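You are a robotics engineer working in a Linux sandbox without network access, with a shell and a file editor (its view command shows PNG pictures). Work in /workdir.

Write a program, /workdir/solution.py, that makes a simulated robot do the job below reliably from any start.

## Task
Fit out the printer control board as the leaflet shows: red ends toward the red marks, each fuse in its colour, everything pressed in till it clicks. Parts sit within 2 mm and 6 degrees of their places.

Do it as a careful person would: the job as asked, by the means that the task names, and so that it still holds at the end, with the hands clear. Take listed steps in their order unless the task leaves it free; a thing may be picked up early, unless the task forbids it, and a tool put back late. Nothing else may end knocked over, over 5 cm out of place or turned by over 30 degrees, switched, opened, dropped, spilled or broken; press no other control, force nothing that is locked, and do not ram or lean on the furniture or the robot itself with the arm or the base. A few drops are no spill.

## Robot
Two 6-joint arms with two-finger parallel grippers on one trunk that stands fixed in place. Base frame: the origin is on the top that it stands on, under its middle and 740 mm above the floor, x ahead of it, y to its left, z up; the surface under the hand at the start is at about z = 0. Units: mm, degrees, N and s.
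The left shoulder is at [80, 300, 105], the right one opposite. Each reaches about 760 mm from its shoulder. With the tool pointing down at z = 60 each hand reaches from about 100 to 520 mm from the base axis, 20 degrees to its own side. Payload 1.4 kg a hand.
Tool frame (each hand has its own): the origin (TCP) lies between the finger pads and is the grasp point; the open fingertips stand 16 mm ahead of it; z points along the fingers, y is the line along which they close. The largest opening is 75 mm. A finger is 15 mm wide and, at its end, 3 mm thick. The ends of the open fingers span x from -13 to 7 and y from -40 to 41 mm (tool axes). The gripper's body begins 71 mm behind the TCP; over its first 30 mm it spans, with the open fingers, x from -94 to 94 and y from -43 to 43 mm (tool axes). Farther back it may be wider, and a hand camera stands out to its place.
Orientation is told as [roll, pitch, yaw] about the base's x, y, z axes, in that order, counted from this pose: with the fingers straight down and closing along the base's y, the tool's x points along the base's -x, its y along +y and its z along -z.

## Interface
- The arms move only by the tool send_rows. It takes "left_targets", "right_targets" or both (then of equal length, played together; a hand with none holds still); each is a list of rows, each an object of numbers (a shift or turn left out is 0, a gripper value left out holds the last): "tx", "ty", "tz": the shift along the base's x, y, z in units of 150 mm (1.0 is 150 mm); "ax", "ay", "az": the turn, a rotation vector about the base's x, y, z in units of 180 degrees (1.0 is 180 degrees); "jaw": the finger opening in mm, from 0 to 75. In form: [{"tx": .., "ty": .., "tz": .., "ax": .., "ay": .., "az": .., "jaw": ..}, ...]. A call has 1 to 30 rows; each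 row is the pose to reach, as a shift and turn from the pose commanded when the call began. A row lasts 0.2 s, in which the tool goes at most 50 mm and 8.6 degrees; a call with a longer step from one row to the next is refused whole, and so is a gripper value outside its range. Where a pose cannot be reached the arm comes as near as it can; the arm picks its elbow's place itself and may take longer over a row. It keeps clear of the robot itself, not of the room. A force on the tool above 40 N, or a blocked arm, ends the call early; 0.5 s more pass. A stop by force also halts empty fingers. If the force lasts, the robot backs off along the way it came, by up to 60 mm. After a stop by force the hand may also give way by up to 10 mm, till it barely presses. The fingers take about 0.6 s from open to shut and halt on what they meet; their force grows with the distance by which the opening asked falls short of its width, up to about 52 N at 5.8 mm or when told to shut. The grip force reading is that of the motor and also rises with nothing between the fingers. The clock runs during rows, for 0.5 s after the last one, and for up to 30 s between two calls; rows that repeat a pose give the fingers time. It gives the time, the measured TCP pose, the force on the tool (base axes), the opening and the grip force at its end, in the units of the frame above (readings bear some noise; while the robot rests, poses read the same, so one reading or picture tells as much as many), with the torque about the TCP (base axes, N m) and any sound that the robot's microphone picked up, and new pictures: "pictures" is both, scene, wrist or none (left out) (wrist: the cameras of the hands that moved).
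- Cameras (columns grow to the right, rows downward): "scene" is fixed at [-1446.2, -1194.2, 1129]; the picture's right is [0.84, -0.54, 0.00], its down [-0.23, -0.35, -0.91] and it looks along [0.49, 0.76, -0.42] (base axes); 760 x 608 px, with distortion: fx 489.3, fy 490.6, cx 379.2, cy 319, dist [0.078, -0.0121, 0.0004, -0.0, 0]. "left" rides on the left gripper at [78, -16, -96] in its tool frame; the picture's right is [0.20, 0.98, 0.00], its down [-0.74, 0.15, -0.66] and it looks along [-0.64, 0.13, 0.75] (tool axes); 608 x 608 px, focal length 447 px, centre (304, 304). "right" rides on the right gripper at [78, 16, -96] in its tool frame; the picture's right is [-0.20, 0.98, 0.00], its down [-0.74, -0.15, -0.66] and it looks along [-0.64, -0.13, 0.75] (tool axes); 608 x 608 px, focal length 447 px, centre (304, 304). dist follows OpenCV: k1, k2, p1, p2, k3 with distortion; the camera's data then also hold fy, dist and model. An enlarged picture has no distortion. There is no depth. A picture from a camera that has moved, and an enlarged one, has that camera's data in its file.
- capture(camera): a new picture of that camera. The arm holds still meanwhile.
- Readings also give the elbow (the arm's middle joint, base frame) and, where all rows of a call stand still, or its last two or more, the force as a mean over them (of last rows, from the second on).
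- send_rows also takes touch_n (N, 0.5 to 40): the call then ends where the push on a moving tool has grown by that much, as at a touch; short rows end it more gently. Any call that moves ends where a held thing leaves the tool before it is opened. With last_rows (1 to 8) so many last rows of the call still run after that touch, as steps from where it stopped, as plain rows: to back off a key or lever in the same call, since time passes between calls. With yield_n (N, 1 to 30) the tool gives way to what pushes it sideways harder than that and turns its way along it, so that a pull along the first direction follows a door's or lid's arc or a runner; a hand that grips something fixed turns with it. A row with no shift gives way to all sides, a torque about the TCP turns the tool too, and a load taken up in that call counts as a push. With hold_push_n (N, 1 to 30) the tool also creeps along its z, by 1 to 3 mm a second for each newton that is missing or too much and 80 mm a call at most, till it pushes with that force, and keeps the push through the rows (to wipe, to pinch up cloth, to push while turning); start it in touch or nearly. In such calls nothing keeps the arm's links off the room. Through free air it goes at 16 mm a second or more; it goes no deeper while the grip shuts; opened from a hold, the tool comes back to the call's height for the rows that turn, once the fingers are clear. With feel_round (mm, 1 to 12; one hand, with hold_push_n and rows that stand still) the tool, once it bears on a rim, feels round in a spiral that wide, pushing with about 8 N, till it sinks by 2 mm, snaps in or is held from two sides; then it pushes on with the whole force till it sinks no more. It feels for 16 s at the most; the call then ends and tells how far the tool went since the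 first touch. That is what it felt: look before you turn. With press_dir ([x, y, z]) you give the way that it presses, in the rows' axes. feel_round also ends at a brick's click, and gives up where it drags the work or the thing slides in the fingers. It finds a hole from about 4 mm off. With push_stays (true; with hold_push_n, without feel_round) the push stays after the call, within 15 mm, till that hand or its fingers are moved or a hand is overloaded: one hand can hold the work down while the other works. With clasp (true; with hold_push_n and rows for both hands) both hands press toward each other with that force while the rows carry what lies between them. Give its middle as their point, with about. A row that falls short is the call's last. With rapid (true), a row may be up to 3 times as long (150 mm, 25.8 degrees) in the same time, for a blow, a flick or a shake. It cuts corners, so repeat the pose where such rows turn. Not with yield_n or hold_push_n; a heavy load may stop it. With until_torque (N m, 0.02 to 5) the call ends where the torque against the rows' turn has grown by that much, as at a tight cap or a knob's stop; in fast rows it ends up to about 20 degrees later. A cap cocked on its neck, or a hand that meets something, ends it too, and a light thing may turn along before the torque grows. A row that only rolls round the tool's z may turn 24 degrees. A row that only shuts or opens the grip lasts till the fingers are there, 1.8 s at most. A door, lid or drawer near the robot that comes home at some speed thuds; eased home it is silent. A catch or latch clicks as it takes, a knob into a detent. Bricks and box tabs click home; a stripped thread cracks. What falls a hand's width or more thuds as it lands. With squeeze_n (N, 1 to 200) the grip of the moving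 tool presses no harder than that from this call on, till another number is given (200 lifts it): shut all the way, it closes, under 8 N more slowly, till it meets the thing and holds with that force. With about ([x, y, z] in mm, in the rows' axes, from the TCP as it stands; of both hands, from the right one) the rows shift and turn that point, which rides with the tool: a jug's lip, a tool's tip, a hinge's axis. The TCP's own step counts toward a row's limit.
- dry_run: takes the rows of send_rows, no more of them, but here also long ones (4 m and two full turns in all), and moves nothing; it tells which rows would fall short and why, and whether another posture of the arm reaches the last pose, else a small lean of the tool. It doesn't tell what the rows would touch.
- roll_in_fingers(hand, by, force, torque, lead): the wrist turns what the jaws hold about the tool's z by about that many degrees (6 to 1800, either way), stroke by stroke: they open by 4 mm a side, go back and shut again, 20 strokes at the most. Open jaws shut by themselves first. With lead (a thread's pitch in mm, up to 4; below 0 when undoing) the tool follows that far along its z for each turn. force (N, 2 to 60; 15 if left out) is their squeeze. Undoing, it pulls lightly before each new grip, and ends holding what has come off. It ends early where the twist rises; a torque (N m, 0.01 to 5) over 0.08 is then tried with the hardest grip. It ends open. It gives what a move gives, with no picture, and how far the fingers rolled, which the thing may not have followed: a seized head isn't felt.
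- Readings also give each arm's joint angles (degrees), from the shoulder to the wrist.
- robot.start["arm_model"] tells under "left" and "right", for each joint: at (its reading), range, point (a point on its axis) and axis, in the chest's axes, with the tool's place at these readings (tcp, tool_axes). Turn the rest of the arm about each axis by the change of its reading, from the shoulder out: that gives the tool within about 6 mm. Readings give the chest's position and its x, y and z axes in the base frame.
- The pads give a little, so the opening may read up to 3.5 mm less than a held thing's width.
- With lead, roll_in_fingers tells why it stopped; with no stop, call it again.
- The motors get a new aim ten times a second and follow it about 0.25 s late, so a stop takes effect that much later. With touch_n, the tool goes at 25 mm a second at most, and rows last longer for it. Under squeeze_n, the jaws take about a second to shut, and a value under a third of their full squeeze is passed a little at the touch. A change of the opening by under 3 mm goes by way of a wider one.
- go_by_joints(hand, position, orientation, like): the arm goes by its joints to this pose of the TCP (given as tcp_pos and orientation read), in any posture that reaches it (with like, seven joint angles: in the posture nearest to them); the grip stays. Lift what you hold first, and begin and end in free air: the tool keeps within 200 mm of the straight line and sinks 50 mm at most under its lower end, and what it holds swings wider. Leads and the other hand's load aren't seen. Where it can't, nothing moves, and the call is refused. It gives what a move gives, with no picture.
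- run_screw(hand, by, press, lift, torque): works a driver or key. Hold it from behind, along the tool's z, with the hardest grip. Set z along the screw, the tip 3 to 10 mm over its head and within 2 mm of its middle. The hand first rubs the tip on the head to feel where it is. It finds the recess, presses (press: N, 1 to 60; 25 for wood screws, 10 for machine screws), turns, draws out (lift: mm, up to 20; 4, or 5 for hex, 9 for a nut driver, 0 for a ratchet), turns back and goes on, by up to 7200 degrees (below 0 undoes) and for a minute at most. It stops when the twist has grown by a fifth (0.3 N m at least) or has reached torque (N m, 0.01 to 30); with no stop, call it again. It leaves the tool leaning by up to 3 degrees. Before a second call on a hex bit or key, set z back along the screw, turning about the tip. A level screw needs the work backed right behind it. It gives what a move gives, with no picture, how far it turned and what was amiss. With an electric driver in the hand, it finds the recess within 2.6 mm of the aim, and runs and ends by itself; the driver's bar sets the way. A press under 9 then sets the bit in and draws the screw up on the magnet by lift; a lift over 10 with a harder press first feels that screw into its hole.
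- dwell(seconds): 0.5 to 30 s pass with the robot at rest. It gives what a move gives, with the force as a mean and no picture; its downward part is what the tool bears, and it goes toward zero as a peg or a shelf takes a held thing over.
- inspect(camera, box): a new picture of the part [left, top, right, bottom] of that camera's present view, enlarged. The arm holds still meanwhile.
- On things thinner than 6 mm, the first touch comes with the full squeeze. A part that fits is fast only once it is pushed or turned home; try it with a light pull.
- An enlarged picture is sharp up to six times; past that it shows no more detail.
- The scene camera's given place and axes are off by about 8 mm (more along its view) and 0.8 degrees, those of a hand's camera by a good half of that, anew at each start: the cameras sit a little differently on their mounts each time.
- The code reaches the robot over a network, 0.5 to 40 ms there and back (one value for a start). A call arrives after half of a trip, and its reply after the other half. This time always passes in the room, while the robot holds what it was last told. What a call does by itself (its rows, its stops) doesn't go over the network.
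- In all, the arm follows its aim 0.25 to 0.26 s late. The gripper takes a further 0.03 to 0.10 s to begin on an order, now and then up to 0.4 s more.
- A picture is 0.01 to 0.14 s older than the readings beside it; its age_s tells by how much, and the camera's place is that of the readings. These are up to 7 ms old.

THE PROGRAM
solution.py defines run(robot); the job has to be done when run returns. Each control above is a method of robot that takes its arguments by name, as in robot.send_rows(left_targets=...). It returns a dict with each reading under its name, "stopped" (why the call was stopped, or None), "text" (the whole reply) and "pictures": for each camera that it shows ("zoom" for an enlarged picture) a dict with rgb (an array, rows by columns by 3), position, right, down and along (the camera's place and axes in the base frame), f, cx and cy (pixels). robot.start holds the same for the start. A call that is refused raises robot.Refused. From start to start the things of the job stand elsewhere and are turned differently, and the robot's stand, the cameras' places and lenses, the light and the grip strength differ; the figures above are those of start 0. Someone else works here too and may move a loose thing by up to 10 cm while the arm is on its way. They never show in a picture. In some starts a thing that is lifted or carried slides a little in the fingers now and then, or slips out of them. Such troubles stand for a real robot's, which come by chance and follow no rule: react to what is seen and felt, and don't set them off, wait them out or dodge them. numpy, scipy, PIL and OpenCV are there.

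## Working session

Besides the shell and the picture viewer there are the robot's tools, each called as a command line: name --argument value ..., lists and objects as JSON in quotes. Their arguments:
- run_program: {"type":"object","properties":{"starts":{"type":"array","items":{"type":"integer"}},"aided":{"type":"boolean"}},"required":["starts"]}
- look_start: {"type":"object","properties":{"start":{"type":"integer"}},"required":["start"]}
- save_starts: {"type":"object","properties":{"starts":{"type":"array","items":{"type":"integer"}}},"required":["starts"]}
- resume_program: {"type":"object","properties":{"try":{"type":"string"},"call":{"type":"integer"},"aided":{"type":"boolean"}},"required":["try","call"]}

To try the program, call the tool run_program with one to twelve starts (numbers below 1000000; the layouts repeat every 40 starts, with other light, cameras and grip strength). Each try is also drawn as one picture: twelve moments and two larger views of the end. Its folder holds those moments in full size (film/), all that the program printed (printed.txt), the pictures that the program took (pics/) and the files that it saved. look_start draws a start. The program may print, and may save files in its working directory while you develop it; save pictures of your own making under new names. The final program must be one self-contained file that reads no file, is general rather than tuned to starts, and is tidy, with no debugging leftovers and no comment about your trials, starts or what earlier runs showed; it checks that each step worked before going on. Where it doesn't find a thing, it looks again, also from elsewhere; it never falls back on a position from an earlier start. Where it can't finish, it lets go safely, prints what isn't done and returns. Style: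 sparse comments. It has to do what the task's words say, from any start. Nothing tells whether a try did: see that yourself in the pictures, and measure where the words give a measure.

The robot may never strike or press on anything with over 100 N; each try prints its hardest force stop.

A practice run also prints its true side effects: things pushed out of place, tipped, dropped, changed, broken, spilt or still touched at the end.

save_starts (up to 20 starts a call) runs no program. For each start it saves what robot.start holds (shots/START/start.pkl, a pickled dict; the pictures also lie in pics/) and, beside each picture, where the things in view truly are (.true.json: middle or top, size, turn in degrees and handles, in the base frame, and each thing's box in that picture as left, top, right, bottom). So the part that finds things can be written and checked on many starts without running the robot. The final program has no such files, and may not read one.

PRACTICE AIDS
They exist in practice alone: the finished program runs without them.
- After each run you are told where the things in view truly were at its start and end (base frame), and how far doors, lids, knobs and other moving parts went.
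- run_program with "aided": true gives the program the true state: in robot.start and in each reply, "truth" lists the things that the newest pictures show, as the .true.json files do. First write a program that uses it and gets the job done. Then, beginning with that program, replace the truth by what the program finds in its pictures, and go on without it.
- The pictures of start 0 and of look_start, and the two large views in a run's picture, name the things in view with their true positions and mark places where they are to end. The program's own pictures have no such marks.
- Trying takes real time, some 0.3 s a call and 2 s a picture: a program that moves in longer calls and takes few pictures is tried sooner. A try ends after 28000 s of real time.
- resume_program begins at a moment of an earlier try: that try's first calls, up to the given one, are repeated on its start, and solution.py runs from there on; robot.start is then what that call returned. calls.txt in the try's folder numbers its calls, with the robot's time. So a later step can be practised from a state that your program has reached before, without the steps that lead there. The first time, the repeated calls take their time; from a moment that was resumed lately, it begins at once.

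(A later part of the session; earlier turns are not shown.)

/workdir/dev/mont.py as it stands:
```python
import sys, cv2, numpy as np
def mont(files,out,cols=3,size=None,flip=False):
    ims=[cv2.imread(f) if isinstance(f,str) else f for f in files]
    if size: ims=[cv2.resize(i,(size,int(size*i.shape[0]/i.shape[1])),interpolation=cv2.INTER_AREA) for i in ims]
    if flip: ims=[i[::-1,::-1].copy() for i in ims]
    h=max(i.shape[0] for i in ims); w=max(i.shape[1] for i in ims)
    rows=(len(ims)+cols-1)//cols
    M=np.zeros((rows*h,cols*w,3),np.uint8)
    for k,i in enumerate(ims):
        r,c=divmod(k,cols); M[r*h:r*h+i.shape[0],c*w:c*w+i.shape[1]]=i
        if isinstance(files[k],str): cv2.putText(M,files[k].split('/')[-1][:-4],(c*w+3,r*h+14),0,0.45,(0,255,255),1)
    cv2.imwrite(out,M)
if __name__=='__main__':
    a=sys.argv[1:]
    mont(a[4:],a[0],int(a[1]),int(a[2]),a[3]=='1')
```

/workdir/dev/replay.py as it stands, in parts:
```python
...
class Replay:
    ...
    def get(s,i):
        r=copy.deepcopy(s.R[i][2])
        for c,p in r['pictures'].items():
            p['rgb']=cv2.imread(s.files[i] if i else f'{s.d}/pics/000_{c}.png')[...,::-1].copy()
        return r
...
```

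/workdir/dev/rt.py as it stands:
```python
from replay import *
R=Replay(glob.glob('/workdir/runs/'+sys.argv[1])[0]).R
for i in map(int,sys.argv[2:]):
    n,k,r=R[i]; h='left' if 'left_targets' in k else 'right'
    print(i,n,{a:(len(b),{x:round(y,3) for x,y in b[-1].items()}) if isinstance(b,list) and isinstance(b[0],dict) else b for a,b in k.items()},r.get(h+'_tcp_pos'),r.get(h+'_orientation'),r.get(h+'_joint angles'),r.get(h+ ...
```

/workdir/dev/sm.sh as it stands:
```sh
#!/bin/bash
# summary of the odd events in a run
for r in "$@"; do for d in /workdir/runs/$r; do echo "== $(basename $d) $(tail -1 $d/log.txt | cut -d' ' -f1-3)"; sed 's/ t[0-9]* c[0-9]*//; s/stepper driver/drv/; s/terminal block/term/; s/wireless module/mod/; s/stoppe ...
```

run_program --starts '[49,44,76,54]'

```text
start 49: the program ran to its end; ended at 1073 s after 718 calls; force stops 0; side effects: none; picture: runs/035_start49/film.png
truly, at the start (base frame, mm): control board middle [303.0, -39.0, 25.0], turned 70.0 degrees; stepper driver middle [445.0, 75.0, 11.0], turned -176.0 degrees; stepper driver middle [245.0, 295.0, 8.0], turned -179.0 degrees; stepper driver middle [372.0, 170.0, 17.0], turned 29.0 degrees; stepper driver middle [459.0, 208.0, 18.0], turned 87.0 degrees; stepper driver middle [471.0, 8.0, 11.0], turned 87.0 degrees; red fuse middle [471.0, -105.0, 2.0], turned -50.0 degrees; blue fuse middle [420.0, 5.0, 2.0], turned -86.0 degrees; terminal block middle [228.0, -187.0, 12.0], turned -151.0 degrees; terminal block middle [163.0, -243.0, 12.0], turned 60.0 degrees; wireless module middle [89.0, -453.0, 7.0], turned 121.0 degrees; fan bridge middle [434.0, -430.0, 25.0], turned 121.0 degrees; driver tray middle [362.0, 270.0, 7.0], turned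 -90.0 degrees; fuse tray middle [366.0, -350.0, 7.0], turned -88.0 degrees; control board leaflet middle [621.0, -22.0, 133.0], turned -90.0 degrees; cloth tray middle [388.0, 675.0, 13.0], turned -90.0 degrees
truly, at the end (base frame, mm): control board middle [303.0, -39.0, 25.0], turned 70.0 degrees; stepper driver middle [283.0, -31.0, 53.0], turned 70.0 degrees; stepper driver middle [305.0, 31.0, 53.0], turned 70.0 degrees; stepper driver middle [294.0, 0.0, 53.0], turned 70.0 degrees; red fuse middle [303.0, -121.0, 51.0], turned -110.0 degrees; blue fuse middle [313.0, -91.0, 51.0], turned 69.0 degrees; terminal block middle [329.0, -56.0, 52.0], turned -110.0 degrees; terminal block middle [342.0, -20.0, 52.0], turned -110.0 degrees; wireless module middle [353.0, 22.0, 48.0], turned 70.0 degrees; fan bridge middle [283.0, -31.0, 62.0], turned -110.0 degrees; fuse tray middle [366.0, -350.0, 7.0], turned -88.0 degrees; driver tray middle [362.0, 270.0, 7.0], turned -90.0 degrees; cloth tray middle [388.0, 675.0, 13.0], turned -90.0 degrees; shipping label middle [286.0, -760.0, 75.0], turned -90.0 degrees; label feeder middle [319.0, -760.0, 38.0], turned -90.0 degrees
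All parts are fitted.

start 44: the program ran to its end; ended at 1009 s after 645 calls; force stops 0; side effects: none; picture: runs/035_start44/film.png
truly, at the start (base frame, mm): control board middle [283.0, 160.0, 25.0], turned -14.0 degrees; stepper driver middle [442.0, 370.0, 17.0], turned 88.0 degrees; stepper driver middle [433.0, 268.0, 11.0], turned -110.0 degrees; stepper driver middle [459.0, 197.0, 11.0], turned -102.0 degrees; stepper driver middle [614.0, 422.0, 11.0], turned -130.0 degrees; terminal block middle [363.0, 28.0, 12.0], turned -104.0 degrees; terminal block middle [301.0, -207.0, 18.0], turned 12.0 degrees; wireless module middle [186.0, -84.0, 11.0], turned -111.0 degrees; fan bridge middle [364.0, -172.0, 28.0], turned -91.0 degrees; fuse tray middle [314.0, -171.0, 7.0], turned -91.0 degrees; driver tray middle [348.0, 455.0, 7.0], turned -90.0 degrees; control board leaflet middle [624.0, 172.0, 133.0], turned -89.0 degrees; label feeder middle [319.0, -560.0, 38.0], turned -90.0 degrees; shipping label middle [286.0, -560.0, 75.0], turned -90.0 degrees; cable clip packet middle [148.0, -525.0, 13.0], turned -86.0 degrees; printed house middle [148.0, -620.0, 20.0], turned -96.0 degrees
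truly, at the end (base frame, mm): control board middle [306.0, 224.0, 25.0], turned -17.0 degrees; stepper driver middle [344.0, 235.0, 53.0], turned -18.0 degrees; stepper driver middle [375.0, 225.0, 53.0], turned -18.0 degrees; blue fuse middle [254.0, 213.0, 51.0], turned -17.0 degrees; terminal block middle [289.0, 198.0, 52.0], turned -17.0 degrees; terminal block middle [326.0, 186.0, 52.0], turned -17.0 degrees; wireless module middle [368.0, 177.0, 48.0], turned -17.0 degrees; fan bridge middle [312.0, 245.0, 62.0], turned -17.0 degrees; shipping label middle [286.0, -560.0, 75.0], turned -90.0 degrees; cable clip packet middle [148.0, -525.0, 13.0], turned -86.0 degrees; label feeder middle [319.0, -560.0, 38.0], turned -90.0 degrees; driver tray middle [348.0, 455.0, 7.0], turned -90.0 degrees; printed pulley middle [48.0, -530.0, 13.0], turned -90.0 degrees; printed house middle [148.0, -620.0, 20.0], turned -96.0 degrees; fuse tray middle [314.0, -171.0, 7.0], turned -91.0 degrees; printed cube middle [48.0, -620.0, 18.0], turned -82.0 degrees
truly, parts that move: white carton left top flap turns from 90 (shut) to 0 (open) degrees: 0 at the start, 0 to 0 on the way, 0 at the end; white carton front top flap turns from 90 (shut) to 0 (open) degrees: 0 at the start, 0 to 0 on the way, 0 at the end; white carton left wall turns from 90 (shut) to 0 (open) degrees: 2 at the start, 2 to 2 on the way, 2 at the end
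All parts are fitted.

start 76: the program ran to its end; ended at 793 s after 557 calls; force stops 0; side effects: none; picture: runs/035_start76/film.png
truly, at the start (base frame, mm): control board middle [411.0, 65.0, 25.0], turned -115.0 degrees; stepper driver middle [380.0, 426.0, 17.0], turned -131.0 degrees; stepper driver middle [444.0, 401.0, 17.0], turned -16.0 degrees; stepper driver middle [443.0, 275.0, 18.0], turned 135.0 degrees; red fuse middle [244.0, -370.0, 8.0], turned 67.0 degrees; terminal block middle [212.0, 53.0, 12.0], turned -117.0 degrees; terminal block middle [482.0, -133.0, 12.0], turned 162.0 degrees; wireless module middle [392.0, -355.0, 14.0], turned 41.0 degrees; fan bridge middle [443.0, -234.0, 25.0], turned -154.0 degrees; driver tray middle [348.0, 355.0, 7.0], turned -90.0 degrees; fuse tray middle [326.0, -232.0, 7.0], turned -85.0 degrees; control board leaflet middle [618.0, 60.0, 133.0], turned -90.0 degrees; label feeder middle [319.0, -660.0, 38.0], turned -90.0 degrees; shipping label middle [286.0, -660.0, 75.0], turned -90.0 degrees; cable clip packet middle [148.0, -625.0, 13.0], turned -86.0 degrees
truly, at the end (base frame, mm): control board middle [410.0, 66.0, 25.0], turned -115.0 degrees; stepper driver middle [403.0, -4.0, 53.0], turned -115.0 degrees; stepper driver middle [444.0, 86.0, 53.0], turned -115.0 degrees; stepper driver middle [430.0, 56.0, 53.0], turned -114.0 degrees; stepper driver middle [457.0, 116.0, 55.0], turned -115.0 degrees; stepper driver middle [417.0, 26.0, 53.0], turned -115.0 degrees; red fuse middle [419.0, 148.0, 51.0], turned 66.0 degrees; blue fuse middle [406.0, 118.0, 51.0], turned 66.0 degrees; terminal block middle [386.0, 85.0, 52.0], turned -115.0 degrees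; terminal block middle [370.0, 50.0, 52.0], turned -114.0 degrees; wireless module middle [356.0, 9.0, 48.0], turned -115.0 degrees; fan bridge middle [430.0, 56.0, 62.0], turned -114.0 degrees; driver tray middle [348.0, 355.0, 7.0], turned -90.0 degrees; fuse tray middle [326.0, -232.0, 7.0], turned -85.0 degrees; shipping label middle [286.0, -660.0, 75.0], turned -90.0 degrees; cable clip packet middle [148.0, -625.0, 13.0], turned -86.0 degrees
truly, parts that move: white carton left top flap turns from 90 (shut) to 0 (open) degrees: 0 at the start, 0 to 0 on the way, 0 at the end; white carton back wall turns from 90 (shut) to 0 (open) degrees: 178 at the start, 178 to 178 on the way, 178 at the end; white carton left wall turns from 90 (shut) to 0 (open) degrees: 2 at the start, 2 to 2 on the way, 2 at the end
All parts are fitted.

start 54: the program ran to its end; ended at 1006 s after 670 calls; force stops 0; side effects: none; picture: runs/035_start54/film.png
truly, at the start (base frame, mm): control board middle [282.0, 35.0, 25.0], turned 4.0 degrees; stepper driver middle [566.0, 245.0, 11.0], turned 111.0 degrees; stepper driver middle [398.0, 149.0, 11.0], turned -107.0 degrees; stepper driver middle [418.0, 197.0, 7.0], turned 103.0 degrees; terminal block middle [368.0, -60.0, 12.0], turned 172.0 degrees; wireless module middle [281.0, -415.0, 13.0], turned -1.0 degrees; fan bridge middle [446.0, -301.0, 25.0], turned -20.0 degrees; fuse tray middle [298.0, -285.0, 7.0], turned -90.0 degrees; driver tray middle [292.0, 302.0, 7.0], turned -89.0 degrees; control board leaflet middle [572.0, -9.0, 133.0], turned -88.0 degrees; label feeder middle [269.0, -710.0, 38.0], turned -90.0 degrees; shipping label middle [236.0, -710.0, 75.0], turned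 -90.0 degrees
truly, at the end (base frame, mm): control board middle [282.0, 35.0, 25.0], turned 4.0 degrees; stepper driver middle [281.0, 57.0, 53.0], turned 4.0 degrees; stepper driver middle [215.0, 53.0, 53.0], turned 4.0 degrees; stepper driver middle [314.0, 59.0, 53.0], turned 4.0 degrees; stepper driver middle [248.0, 55.0, 53.0], turned 3.0 degrees; stepper driver middle [346.0, 61.0, 53.0], turned 5.0 degrees; red fuse middle [206.0, 3.0, 51.0], turned -176.0 degrees; blue fuse middle [238.0, 6.0, 51.0], turned -176.0 degrees; terminal block middle [276.0, 5.0, 52.0], turned -176.0 degrees; terminal block middle [315.0, 7.0, 52.0], turned -176.0 degrees; wireless module middle [358.0, 14.0, 48.0], turned 4.0 degrees; fan bridge middle [281.0, 57.0, 62.0], turned 4.0 degrees; driver tray middle [293.0, 302.0, 7.0], turned -89.0 degrees; fuse tray middle [298.0, -285.0, 7.0], turned -90.0 degrees; shipping label middle [236.0, -710.0, 75.0], turned -90.0 degrees; cable clip packet middle [98.0, -675.0, 13.0], turned -86.0 degrees
truly, parts that move: white carton left wall turns from 90 (shut) to 0 (open) degrees: 2 at the start, 2 to 2 on the way, 2 at the end; white carton left top flap turns from 90 (shut) to 0 (open) degrees: 0 at the start, 0 to 0 on the way, 0 at the end; white carton left bottom flap turns from 90 (shut) to 0 (open) degrees: 0 at the start, 0 to 0 on the way, 0 at the end
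All parts are fitted.
```

```bash
cd /workdir; sed -i "s/grep -v 'heard: snap) \*\$'/grep -v 'heard: snap'/" dev/sm.sh; dev/sm.sh '035*'; grep -E 'pushed|felt|home|confirm|STEP seat' runs/035_start76/log.txt | sed 's/ t[0-9]* c[0-9]*//' | head -28 | cut -c1-90; grep -E 'calibrated|rough' runs/035_start44/log.txt | cut -c1-90;  awk '$4=="board"' runs/035_start44/log.txt | sed 's/ t[0-9]* c[0-9]*//' | tr -d '[]' | awk '($3*$3+$4*$4>36)||$9<0.7'
```

```text
== 035_start44 644 t1006 c161
332 DRAG drv [612.6 429.2 11.1] left [ 0.5 -0.5 -0.7] 25.61 [-12. 20.8 0. ]
341 dragged [-11. 20.5 2.1] 25.50 [ 0.4 -0.5 0.4]
457 way (0 5 1) (0 6.00)
569 SETBACK the other hand didn't get the mod 
== 035_start49 717 t1069 c173
254 SETBACK the fingers didn't get round the part (None r: 
267 SETBACK the fingers didn't get round the part 
271 DRAG drv [443.7 75.4 7.9] left [-0. -0.7 -0.7] 28.63 [22.6 8.2 0. ]
282 dragged [21.8 8.1 -0.7] 28.90 [ 3.5 -1.7 -0.9]
417 SETBACK the board is no longer where it was 
453 SETBACK the term is no longer as it was 
519 ! () r:it sank and bears again, or is held from two sides; the commanded pose is now the measured one
539 SETBACK the mod is no longer as it was 
558 SETBACK the mod is no longer as it was 
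570 DRAG mod [ 88.2 -452. 7.6] right [ 0.2 0.2 -1. ] 31.10 [-22.6 -8.2 0. ]
580 dragged [-23.1 -6.9 -0.1] 31.80 [1.4 2.6 0.7]
591 SETBACK the fingers didn't get round the part (None r: 
602 SETBACK the mod is no longer as it was (None r: 
612 DRAG mod [ 65.7 -456.6 7.4] right [ 0.2 0.2 -1. ] 31.78 [-12. -20.8 0. ]
622 dragged [-12.7 -23.1 0.5] 31.70 [0.6 3.5 0.1]
633 SETBACK the mod is no longer as it was 
== 035_start54 669 t1002 c160
169 ! () l:it sank and bears again, or is held from two sides; the commanded pose is now the measured one
184 SETBACK the drv is no longer as it was 
224 SETBACK the fingers didn't get round the part (l: 
242 way (0 5 8 1) (0 0 21.11)
373 SETBACK the fingers didn't get round the part (None r: 
423 DRAG blue fuse [ 214.7 -131.5 7.9] right [-0. -0.2 -1. ] 30.20 [ 4.2 23.6 0. ]
427 SETBACK the blue fuse is no longer as it was 
440 DRAG blue fuse [ 213.2 -132.8 2.8] left [ 0. 0. -1.] 0.00 [ 4.2 23.6 0. ]
446 SETBACK the fingers didn't get down to the blue fuse (l: 
450 DRAG blue fuse [ 214.8 -130. 3.5] left [ 0. 0. -1.] 0.00 [ 4.2 23.6 0. ]
457 dragged [ 2.8 14. 2. ] 0.00 [ 2.2 -6.3 7. ]
514 SETBACK the fingers didn't get round the part (l: 
== 035_start76 556 t788 c140
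152 ! (heard: pop) l:the held thing left the tool; the commanded pose is now the measured one
232 ! () l:it sank and bears again, or is held from two sides; the commanded pose is now the measured one
244 SETBACK the drv is no longer as it was 
279 SETBACK the hand met something on its way down 
328 SETBACK the blue fuse is no longer as it was 
379 DRAG red fuse [ 220.7 -380. 8.4] right [ 0. 0. -1.] 0.00 [12. 20.8 0. ]
387 dragged [ 8.4 17.1 1. ] 0.00 [-3.4 -3.7 7.9]
534 SETBACK the board is no longer where it was 
138 STEP seat left 0.06 [-66. 22. 42.1]
149 pushed click [-0.4 -0.7 0.2] [-5.9 0.9 -2.6]
150 home [-0.6 -0.4 -1.2] [ 2.9 -2.2 14.6]
154 confirm [ 0.2 -0.2 1.2 0.6 -0.2 -0.2] 0.83
165 STEP seat left 0.06 [-33. 22. 42.1]
176 pushed click [-0.5 -0.4 0.5] [-0.5 0. -0.3]
177 home [-0.4 -0. -1.1] [ 2.9 -2.7 13.7]
181 confirm [ 0.1 -0.4 0.3 0.8 -0.2 -0. ] 0.84
196 STEP seat left 0.07 [ 0. 22. 42.1]
204 pushed click [-0.7 0.3 0.7] [-5.7 3.1 -3.4]
205 home [-0.9 0.3 -0.9] [-3.5 2.5 7.5]
209 confirm [ 0.1 -0.3 0.5 0.6 -0.1 0.1] 0.83
221 STEP seat left 1.07 [33. 22. 42.1]
231 pushed  [-0.7 -0.8 6.2] [-3.5 3. -2. ]
232 felt  [-2.3 -4.3 -3.3] [-0.6 1.1 3.8]
237 pushed click [-0.1 0. -0.8] [-5.6 2.4 -1.3]
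238 home [-0.3 -0. -2.4] [ 2.9 0.8 12.8]
242 confirm [ 0.1 -0. 0.3 -1. 0.4 0.1] 0.62
310 STEP seat right 0.26 [66. 22. 42.1]
321 pushed click [-0.5 0.1 1.1] [-4.9 -4.6 0.1]
322 home [-0.9 -0.1 -0.6] [-0.2 1.8 14.1]
326 confirm [-0.1 -0.2 0.4 0.4 0. 0. ] 0.78
365 STEP seat left 0.58 [-46. -27. 41.6]
373 pushed  [ 2.1 -0.7 3.8] [-2. 2.2 -1.5]
374 felt click [ 1. -0.1 -2.5] [-6. 2.8 2.9]
375 home [ 1.2 -0. -3.1] [-7.1 3.9 10.1]
379 confirm [ 0.3 0.2 -0.2 -0.7 0.2 0.3] 0.49
422 STEP seat left 0.58 [-78. -27. 41.6]
46 t63 c13 rough board [286. 154.3] -12.75 leaflet [530. 180.]
74 t157 c32 calibrated [305.4 229.2] -17.40 [69.3 0.7 0.5 2.3 0.3 1. 0.5 1.6 2.2 1. 0.3 1.
103 t241 c50 calibrated [305.8 227.8] -16.95 [ 0.8 1. 0.9 0.6 0.9 0.5 32.3 0.9 2.2 0.8 2.1
134 t328 c66 calibrated [305.1 227.8] -17.10 [1.1 0.8 0.7 0.5 1.3 0.5 0.8 0.8 2.6 0.9 0.6 
```

```bash
cd /workdir/dev && python3 rt.py 035_start76 149 150 151 152 153 | cut -c1-420; python3 - <<'E'
from replay import *
R=Replay('/workdir/runs/035_start76').R
for i in (149,150,151,152,153,177,178,179,205,206,207): print(i,R[i][2]['clock'],R[i][2]['left_grip_width'],R[i][2]['left_grip_force'],R[i][2]['left_tcp_pos'],R[i][1]['left_targets'][-1].get('jaw'))
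E
cd ..; python3 dev/mont.py /tmp/m.png 3 500 1 $(ls runs/035_start76/o014[4-8]_hold.jpg | tail -1) runs/035_start76/o0154_confirm.jpg runs/035_start76/o0181_confirm.jpg
```

```text
149 send_rows {'left_targets': (4, {'tx': 0.003, 'ty': -0.003, 'tz': -0.088, 'ax': -0.001, 'ay': -0.002, 'az': -0.0}), 'touch_n': 10} [459.2, 120.3, 68.1] [-2.2, -9.8, -25.4] [23.5, 39.6, 0.0, 63.3, 67.4, 87.5, -1.9] [-5.9, 0.9, -2.6] | head pan, tilt: [0.8, 54.7] / heard: snap / stopped in row 4 (left hand): the force on the tool changed by as much as was asked; the commanded pose now lies on the row's line, as far 
150 send_rows {'left_targets': (5, {'tx': 0.0, 'ty': 0.0, 'tz': 0.0, 'ax': 0.0, 'ay': 0.0, 'az': 0.0}), 'hold_push_n': 12, 'press_dir': [0, 0, -1]} [459.0, 120.6, 66.7] [-2.2, -10.1, -25.4] [23.5, 39.1, 0.0, 64.5, 66.4, 87.5, -1.9] [2.9, -2.2, 14.6] | head pan, tilt: [0.8, 54.7]
151 send_rows {'left_targets': (1, {'tx': 0.0, 'ty': 0.0, 'tz': 0.0, 'ax': 0.0, 'ay': 0.0, 'az': 0.0, 'jaw': 15.3})} [457.9, 120.4, 61.5] [-2.2, -9.7, -25.4] [23.5, 39.3, 0.0, 65.2, 65.8, 87.5, -1.8] [3.0, -1.1, 5.8] | head pan, tilt: [0.8, 54.7]
152 send_rows {'left_targets': (1, {'tx': 0.0, 'ty': -0.0, 'tz': 0.089, 'ax': 0.0, 'ay': 0.0, 'az': -0.0})} [456.3, 121.4, 67.5] [-2.2, -9.0, -25.3] [23.5, 39.7, 0.0, 63.3, 68.1, 87.5, -1.8] [5.9, -2.5, 1.2] | head pan, tilt: [0.8, 54.7] / heard: pop / stopped in row 1 (left hand): the held thing left the tool; the commanded pose is now the measured one
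153 send_rows {'left_targets': (2, {'tx': -0.033, 'ty': 0.016, 'tz': 0.25, 'ax': -0.0, 'ay': -0.0, 'az': 0.0})} [452.0, 123.0, 104.2] [-2.2, -8.9, -25.4] [23.5, 39.3, 0.0, 55.6, 76.3, 87.5, -1.9] [-2.8, 1.6, -2.6] | head pan, tilt: [0.8, 54.7]
149 281.0 9.2 54.7 [459.2, 120.3, 68.1] None
150 282.5 9.2 55.2 [459.0, 120.6, 66.7] None
151 283.6 17.8 26.9 [457.9, 120.4, 61.5] 15.3
152 284.8 28.5 0.1 [456.3, 121.4, 67.5] None
153 285.7 15.6 0.1 [452.0, 123.0, 104.2] None
177 307.7 9.2 54.6 [443.7, 93.1, 67.3] None
178 308.6 15.7 0.8 [443.5, 93.3, 63.5] 15.3
179 309.4 15.2 0.0 [443.9, 92.6, 72.0] None
205 332.9 8.9 55.2 [431.2, 62.3, 70.8] None
206 334.1 15.7 1.4 [432.6, 62.2, 66.7] 15.3
207 334.9 15.0 0.0 [432.7, 61.8, 75.9] None
```

View /tmp/m.png

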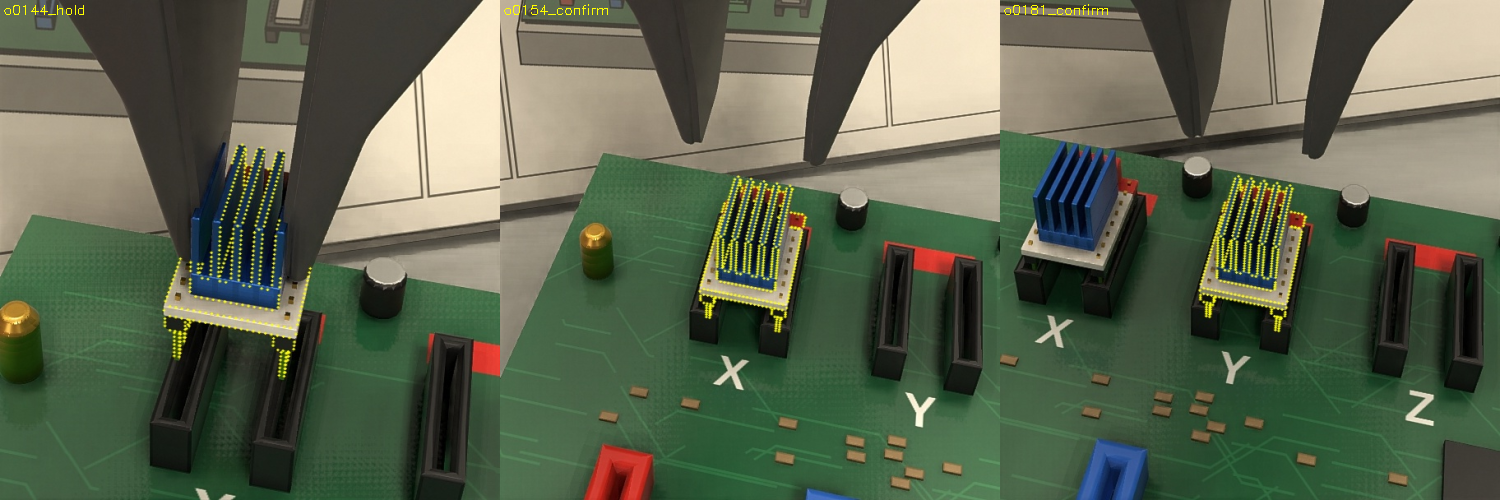

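```bash
cd /workdir && wc -l src/*.py dev/*.py && cat src/e_arm.py
```

```text
    80 src/a_geom.py
   235 src/b_fit.py
    53 src/c_parts.py
    94 src/d_kin.py
   189 src/e_arm.py
   218 src/f_find.py
   166 src/g_grip.py
   109 src/h_world.py
   265 src/i_plan.py
   577 src/j_job.py
    17 dev/an_dry.py
    16 dev/an_dry2.py
    26 dev/an_err.py
    31 dev/an_err2.py
    26 dev/an_err3.py
    19 dev/an_self.py
    15 dev/an_small.py
    30 dev/cal_board.py
    58 dev/cal_finger.py
    75 dev/cal_finger2.py
    52 dev/cal_parts.py
    30 dev/calib.py
    24 dev/cover.py
    54 dev/dbg.py
     2 dev/ed.py
    46 dev/geo_run.py
    28 dev/geo_run2.py
    47 dev/kin.py
    32 dev/lib.py
    15 dev/mont.py
     8 dev/ov.py
    86 dev/r_base.py
    23 dev/r_dry.py
    37 dev/r_err.py
    13 dev/r_fric.py
    40 dev/r_ho.py
    85 dev/r_mech.py
    15 dev/r_survey.py
    28 dev/r_tol.py
    15 dev/rect.py
    51 dev/replay.py
    14 dev/rs.py
     5 dev/rt.py
    25 dev/sv.py
    29 dev/sv2.py
    17 dev/t_board.py
    21 dev/t_col.py
     6 dev/t_leaf.py
    13 dev/t_note.py
    32 dev/t_plan.py
    13 dev/t_plan2.py
    13 dev/t_rec.py
    18 dev/t_route.py
    12 dev/t_tray.py
    16 dev/t_tray2.py
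    16 dev/t_tray3.py
    11 dev/v2.py
    16 dev/v3.py
     9 dev/v4.py
    11 dev/v_tight.py
  3327 total


class Picture:
    """A hand camera's picture. Its pose follows the arm's calibration."""

    def __init__(self, data, arm):
        self.rgb, self.size = np.ascontiguousarray(data["rgb"]), len(data["rgb"])
        self.f, self.c = float(data["f"]), np.array([data["cx"], data["cy"]], float) - 0.5
        self.arm, self.angles, self.opening = arm, arm.angles, arm.opening

    @property
    def T(self):
        return self.arm.placed(tuple(self.angles))[0]

    @property
    def back(self):
        return self.arm.placed(tuple(self.angles))[1]

    @cached_property
    def smooth(self):
        return cv2.GaussianBlur(self.rgb * self.arm.balance, (0, 0), 0.7)

    @cached_property
    def maps(self):
        return colour_maps(self.smooth)

    @cached_property
    def hidden(self):
        """The pixels that the hand itself covers."""
        mask = np.zeros((self.size, self.size), np.uint8)
        for outline in finger_outlines(self, inv(self.arm.mount), self.opening):
            cv2.fillConvexPoly(mask, outline.clip(-1e5, 1e5).round().astype(np.int32), 1)
        mask[max(0, int(self.c[1] + 0.32 * self.f)):] = 1
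        return grow(mask, 1 + self.f / 400)

    def trim(self):
        """Free what can be computed again."""
        for name in ("smooth", "maps", "hidden"):
            self.__dict__.pop(name, None)

    def project(self, points):
        return self.f * points[..., :2] / np.maximum(points[..., 2:], 1.0) + self.c

    def pixel(self, points):
        return self.project(apply(self.back, points))

    def ray(self, uv):
        uv = np.asarray(uv, float)
        return unit(np.concatenate([(uv - self.c) / self.f, np.ones(uv.shape[:-1] + (1,))], -1))

    def point(self, uv, z):
        """Where the rays through pixels come down to a height."""
        d = self.ray(uv) @ self.T[:3, :3].T
        return self.T[:3, 3] + d * (z - self.T[2, 3]) / np.minimum(d[..., 2:], -0.05)

    def sees(self, uv, border=3):
        ok = ((uv > border) & (uv < self.size - 1 - border)).all(-1)
        at = uv[ok].round().astype(int)
        ok[ok] = self.hidden[at[:, 1], at[:, 0]] == 0
        return ok

    def drawing(self, shape, T):
        return shape.draw(self.back @ T, self.project, self.size)

    def hide(self, shape, T):
        self.hidden |= grow(self.drawing(shape, T) > 0, 1 + self.f / 400)


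def grow(mask, radius):
    return cv2.dilate(mask.astype(np.uint8), np.ones((2 * int(radius) + 1,) * 2))


class Arm:
    """One arm with its camera. Poses are true ones: the readings with the joints' offsets added."""

    def __init__(self, robot, name):
        self.robot, self.name, self.side = robot, name, 1 if name == "left" else -1
        self.base = np.array([60.0, 300.0 * self.side, 0.0])
        self.lag, self.balance = np.zeros(6), np.ones(3, np.float32)
        self.held, self.clicked, self.barred = None, False, []
        self.read(robot.start)
        camera = robot.start["pictures"][name]
        self.seat = inv(self.reading) @ pose(frame(camera["right"], camera["down"], camera["along"]), camera["position"])
        self.adjust(np.zeros(9))

    def adjust(self, errors):
        """Take on six joint offsets and the camera's turn on its seat."""
        self.errors, self.offsets, self.mount = errors, errors[:6], self.seat @ pose(rot(errors[6:]))

        @lru_cache(64)
        def placed(angles):
            T = links(self.side, angles + self.offsets)[0] @ self.mount
            return T, inv(T)

        self.placed = placed

    def read(self, reply):
        R = Rotation.from_euler("xyz", reply[self.name + "_orientation"], degrees=True).as_matrix() @ DOWN
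        self.reading = pose(R, reply[self.name + "_tcp_pos"])
        self.angles = joints(self.side, self.reading)[0]
        self.force = np.array(reply[self.name + "_ft_force"], float)  #dbg
        self.opening = float(reply[self.name + "_grip_width"])
        self.stopped = reply.get("stopped")  #dbg
        self.clicked |= bool(re.search(r"heard:.*(snap|click)", reply.get("text", "")))

    @property
    def T(self):
        return self.tool(self.angles)

    def tool(self, q):
        return links(self.side, q + self.offsets)[0]

    def solve(self, T):
        """Joint readings for tool poses, and their margins."""
        q = joints(self.side, T)[0] - self.offsets
        return q, self.margin(q)

    def margin(self, q):
        """How many degrees joint readings stay inside their ranges and away from postures that were refused."""
        return np.min([np.minimum(q - LOW, HIGH - q).min(-1), q[..., 2] - 27]
                      + [np.abs(q - other).max(-1) - 10 for other in self.barred], 0)

    def play(self, path, jaw=None, **options):
        """Send readings to reach, one a row. Tells whether they all ran."""
        origin = self.reading
        for first in range(0, len(path), 30):
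            rows = []
            for T in path[first:first + 30]:
                values = np.r_[(T[:3, 3] - origin[:3, 3]) / 150, rotvec(T[:3, :3] @ origin[:3, :3].T) / 180]
                rows.append(dict(zip(("tx", "ty", "tz", "ax", "ay", "az"), values.tolist())))
                if jaw is not None:
                    rows[-1]["jaw"] = float(np.clip(jaw, 0, 75))
            reply = self.robot.send_rows(**{self.name + "_targets": rows}, **options)
            self.read(reply)
            if refused := re.search(r"row (\d+): the arm would meet the robot", reply["text"]):
                self.barred.append(joints(self.side, path[first + int(refused[1]) - 1])[0])
            if reply["stopped"] or "out of reach" in reply["text"]:
                self.lag = np.zeros(6)
                return False
            origin = T
        self.lag = np.clip(self.lag + joints(self.side, origin)[0] - self.angles, -PLAY, PLAY)
        return True

    def line(self, goal, step=25.0, **options):
        """Move the tool straight to a pose, allowing for the joints' friction."""
        q = self.solve(goal)[0]
        q = q + ramp(np.abs(q - self.angles), 0.03, 0.15) * (np.sign(q - self.angles) * PLAY - self.lag)
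        goal = links(self.side, q.clip(LOW + 0.3, HIGH - 0.3))[0]
        far, turn = gap(self.reading, goal)
        n = int(max(far / step, turn / 6)) + 1
        return self.play([blend(self.reading, goal, (k + 1) / n) for k in range(n)], **options)

    def settle(self, goal, tolerance, way=Z):
        """Close in on a pose till the fingertips are within a tolerance of it, or thrice that along a way."""
        for _ in range(4):
            miss = apply(self.T, 16 * Z) - apply(goal, 16 * Z)
            if np.linalg.norm(miss - 0.67 * way * (miss @ way)) < tolerance and gap(self.T, goal)[1] < 0.4 + tolerance:
                break
            if not self.line(goal):
                return False
        return True

    def swing(self, stops, **options):
        """Move through rows of joint readings."""
        path, q, s = [], self.angles, np.linspace(0, 1, 41)
        for goal in stops:
            fine = links(self.side, q + s[:, None] * (goal - q))[0]
            rows = np.cumsum([0] + [max(far / 40, turn / 7.5, 1e-6) for far, turn in map(gap, fine, fine[1:])])
            marks = np.interp(np.linspace(0, rows[-1], int(rows[-1]) + 2)[1:], rows, s)
            path += list(links(self.side, q + marks[:, None] * (goal - q))[0])
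            q = goal
        return self.play(path, **options)

    def press(self, force, **options):
        return self.play([self.reading] * 5, hold_push_n=force, press_dir=[0, 0, -1], **options)

    def jaws(self, opening):
        return self.play([self.reading], jaw=opening)

    def look(self):
        return Picture(self.robot.capture(camera=self.name)["pictures"][self.name], self)

    def zoom(self, point, radius):
        """An enlarged picture of what lies within a radius of a point."""
        p = apply(inv(self.T @ self.mount), point)
        half = int(np.clip(447 * radius / max(p[2], 1), 51, 304))
        u, v = np.clip(304 + 447 * p[:2] / max(p[2], 1), half, 608 - half).astype(int).tolist()
        reply = self.robot.inspect(camera=self.name, box=[u - half, v - half, u + half, v + half])
        return Picture(reply["pictures"]["zoom"], self)
```

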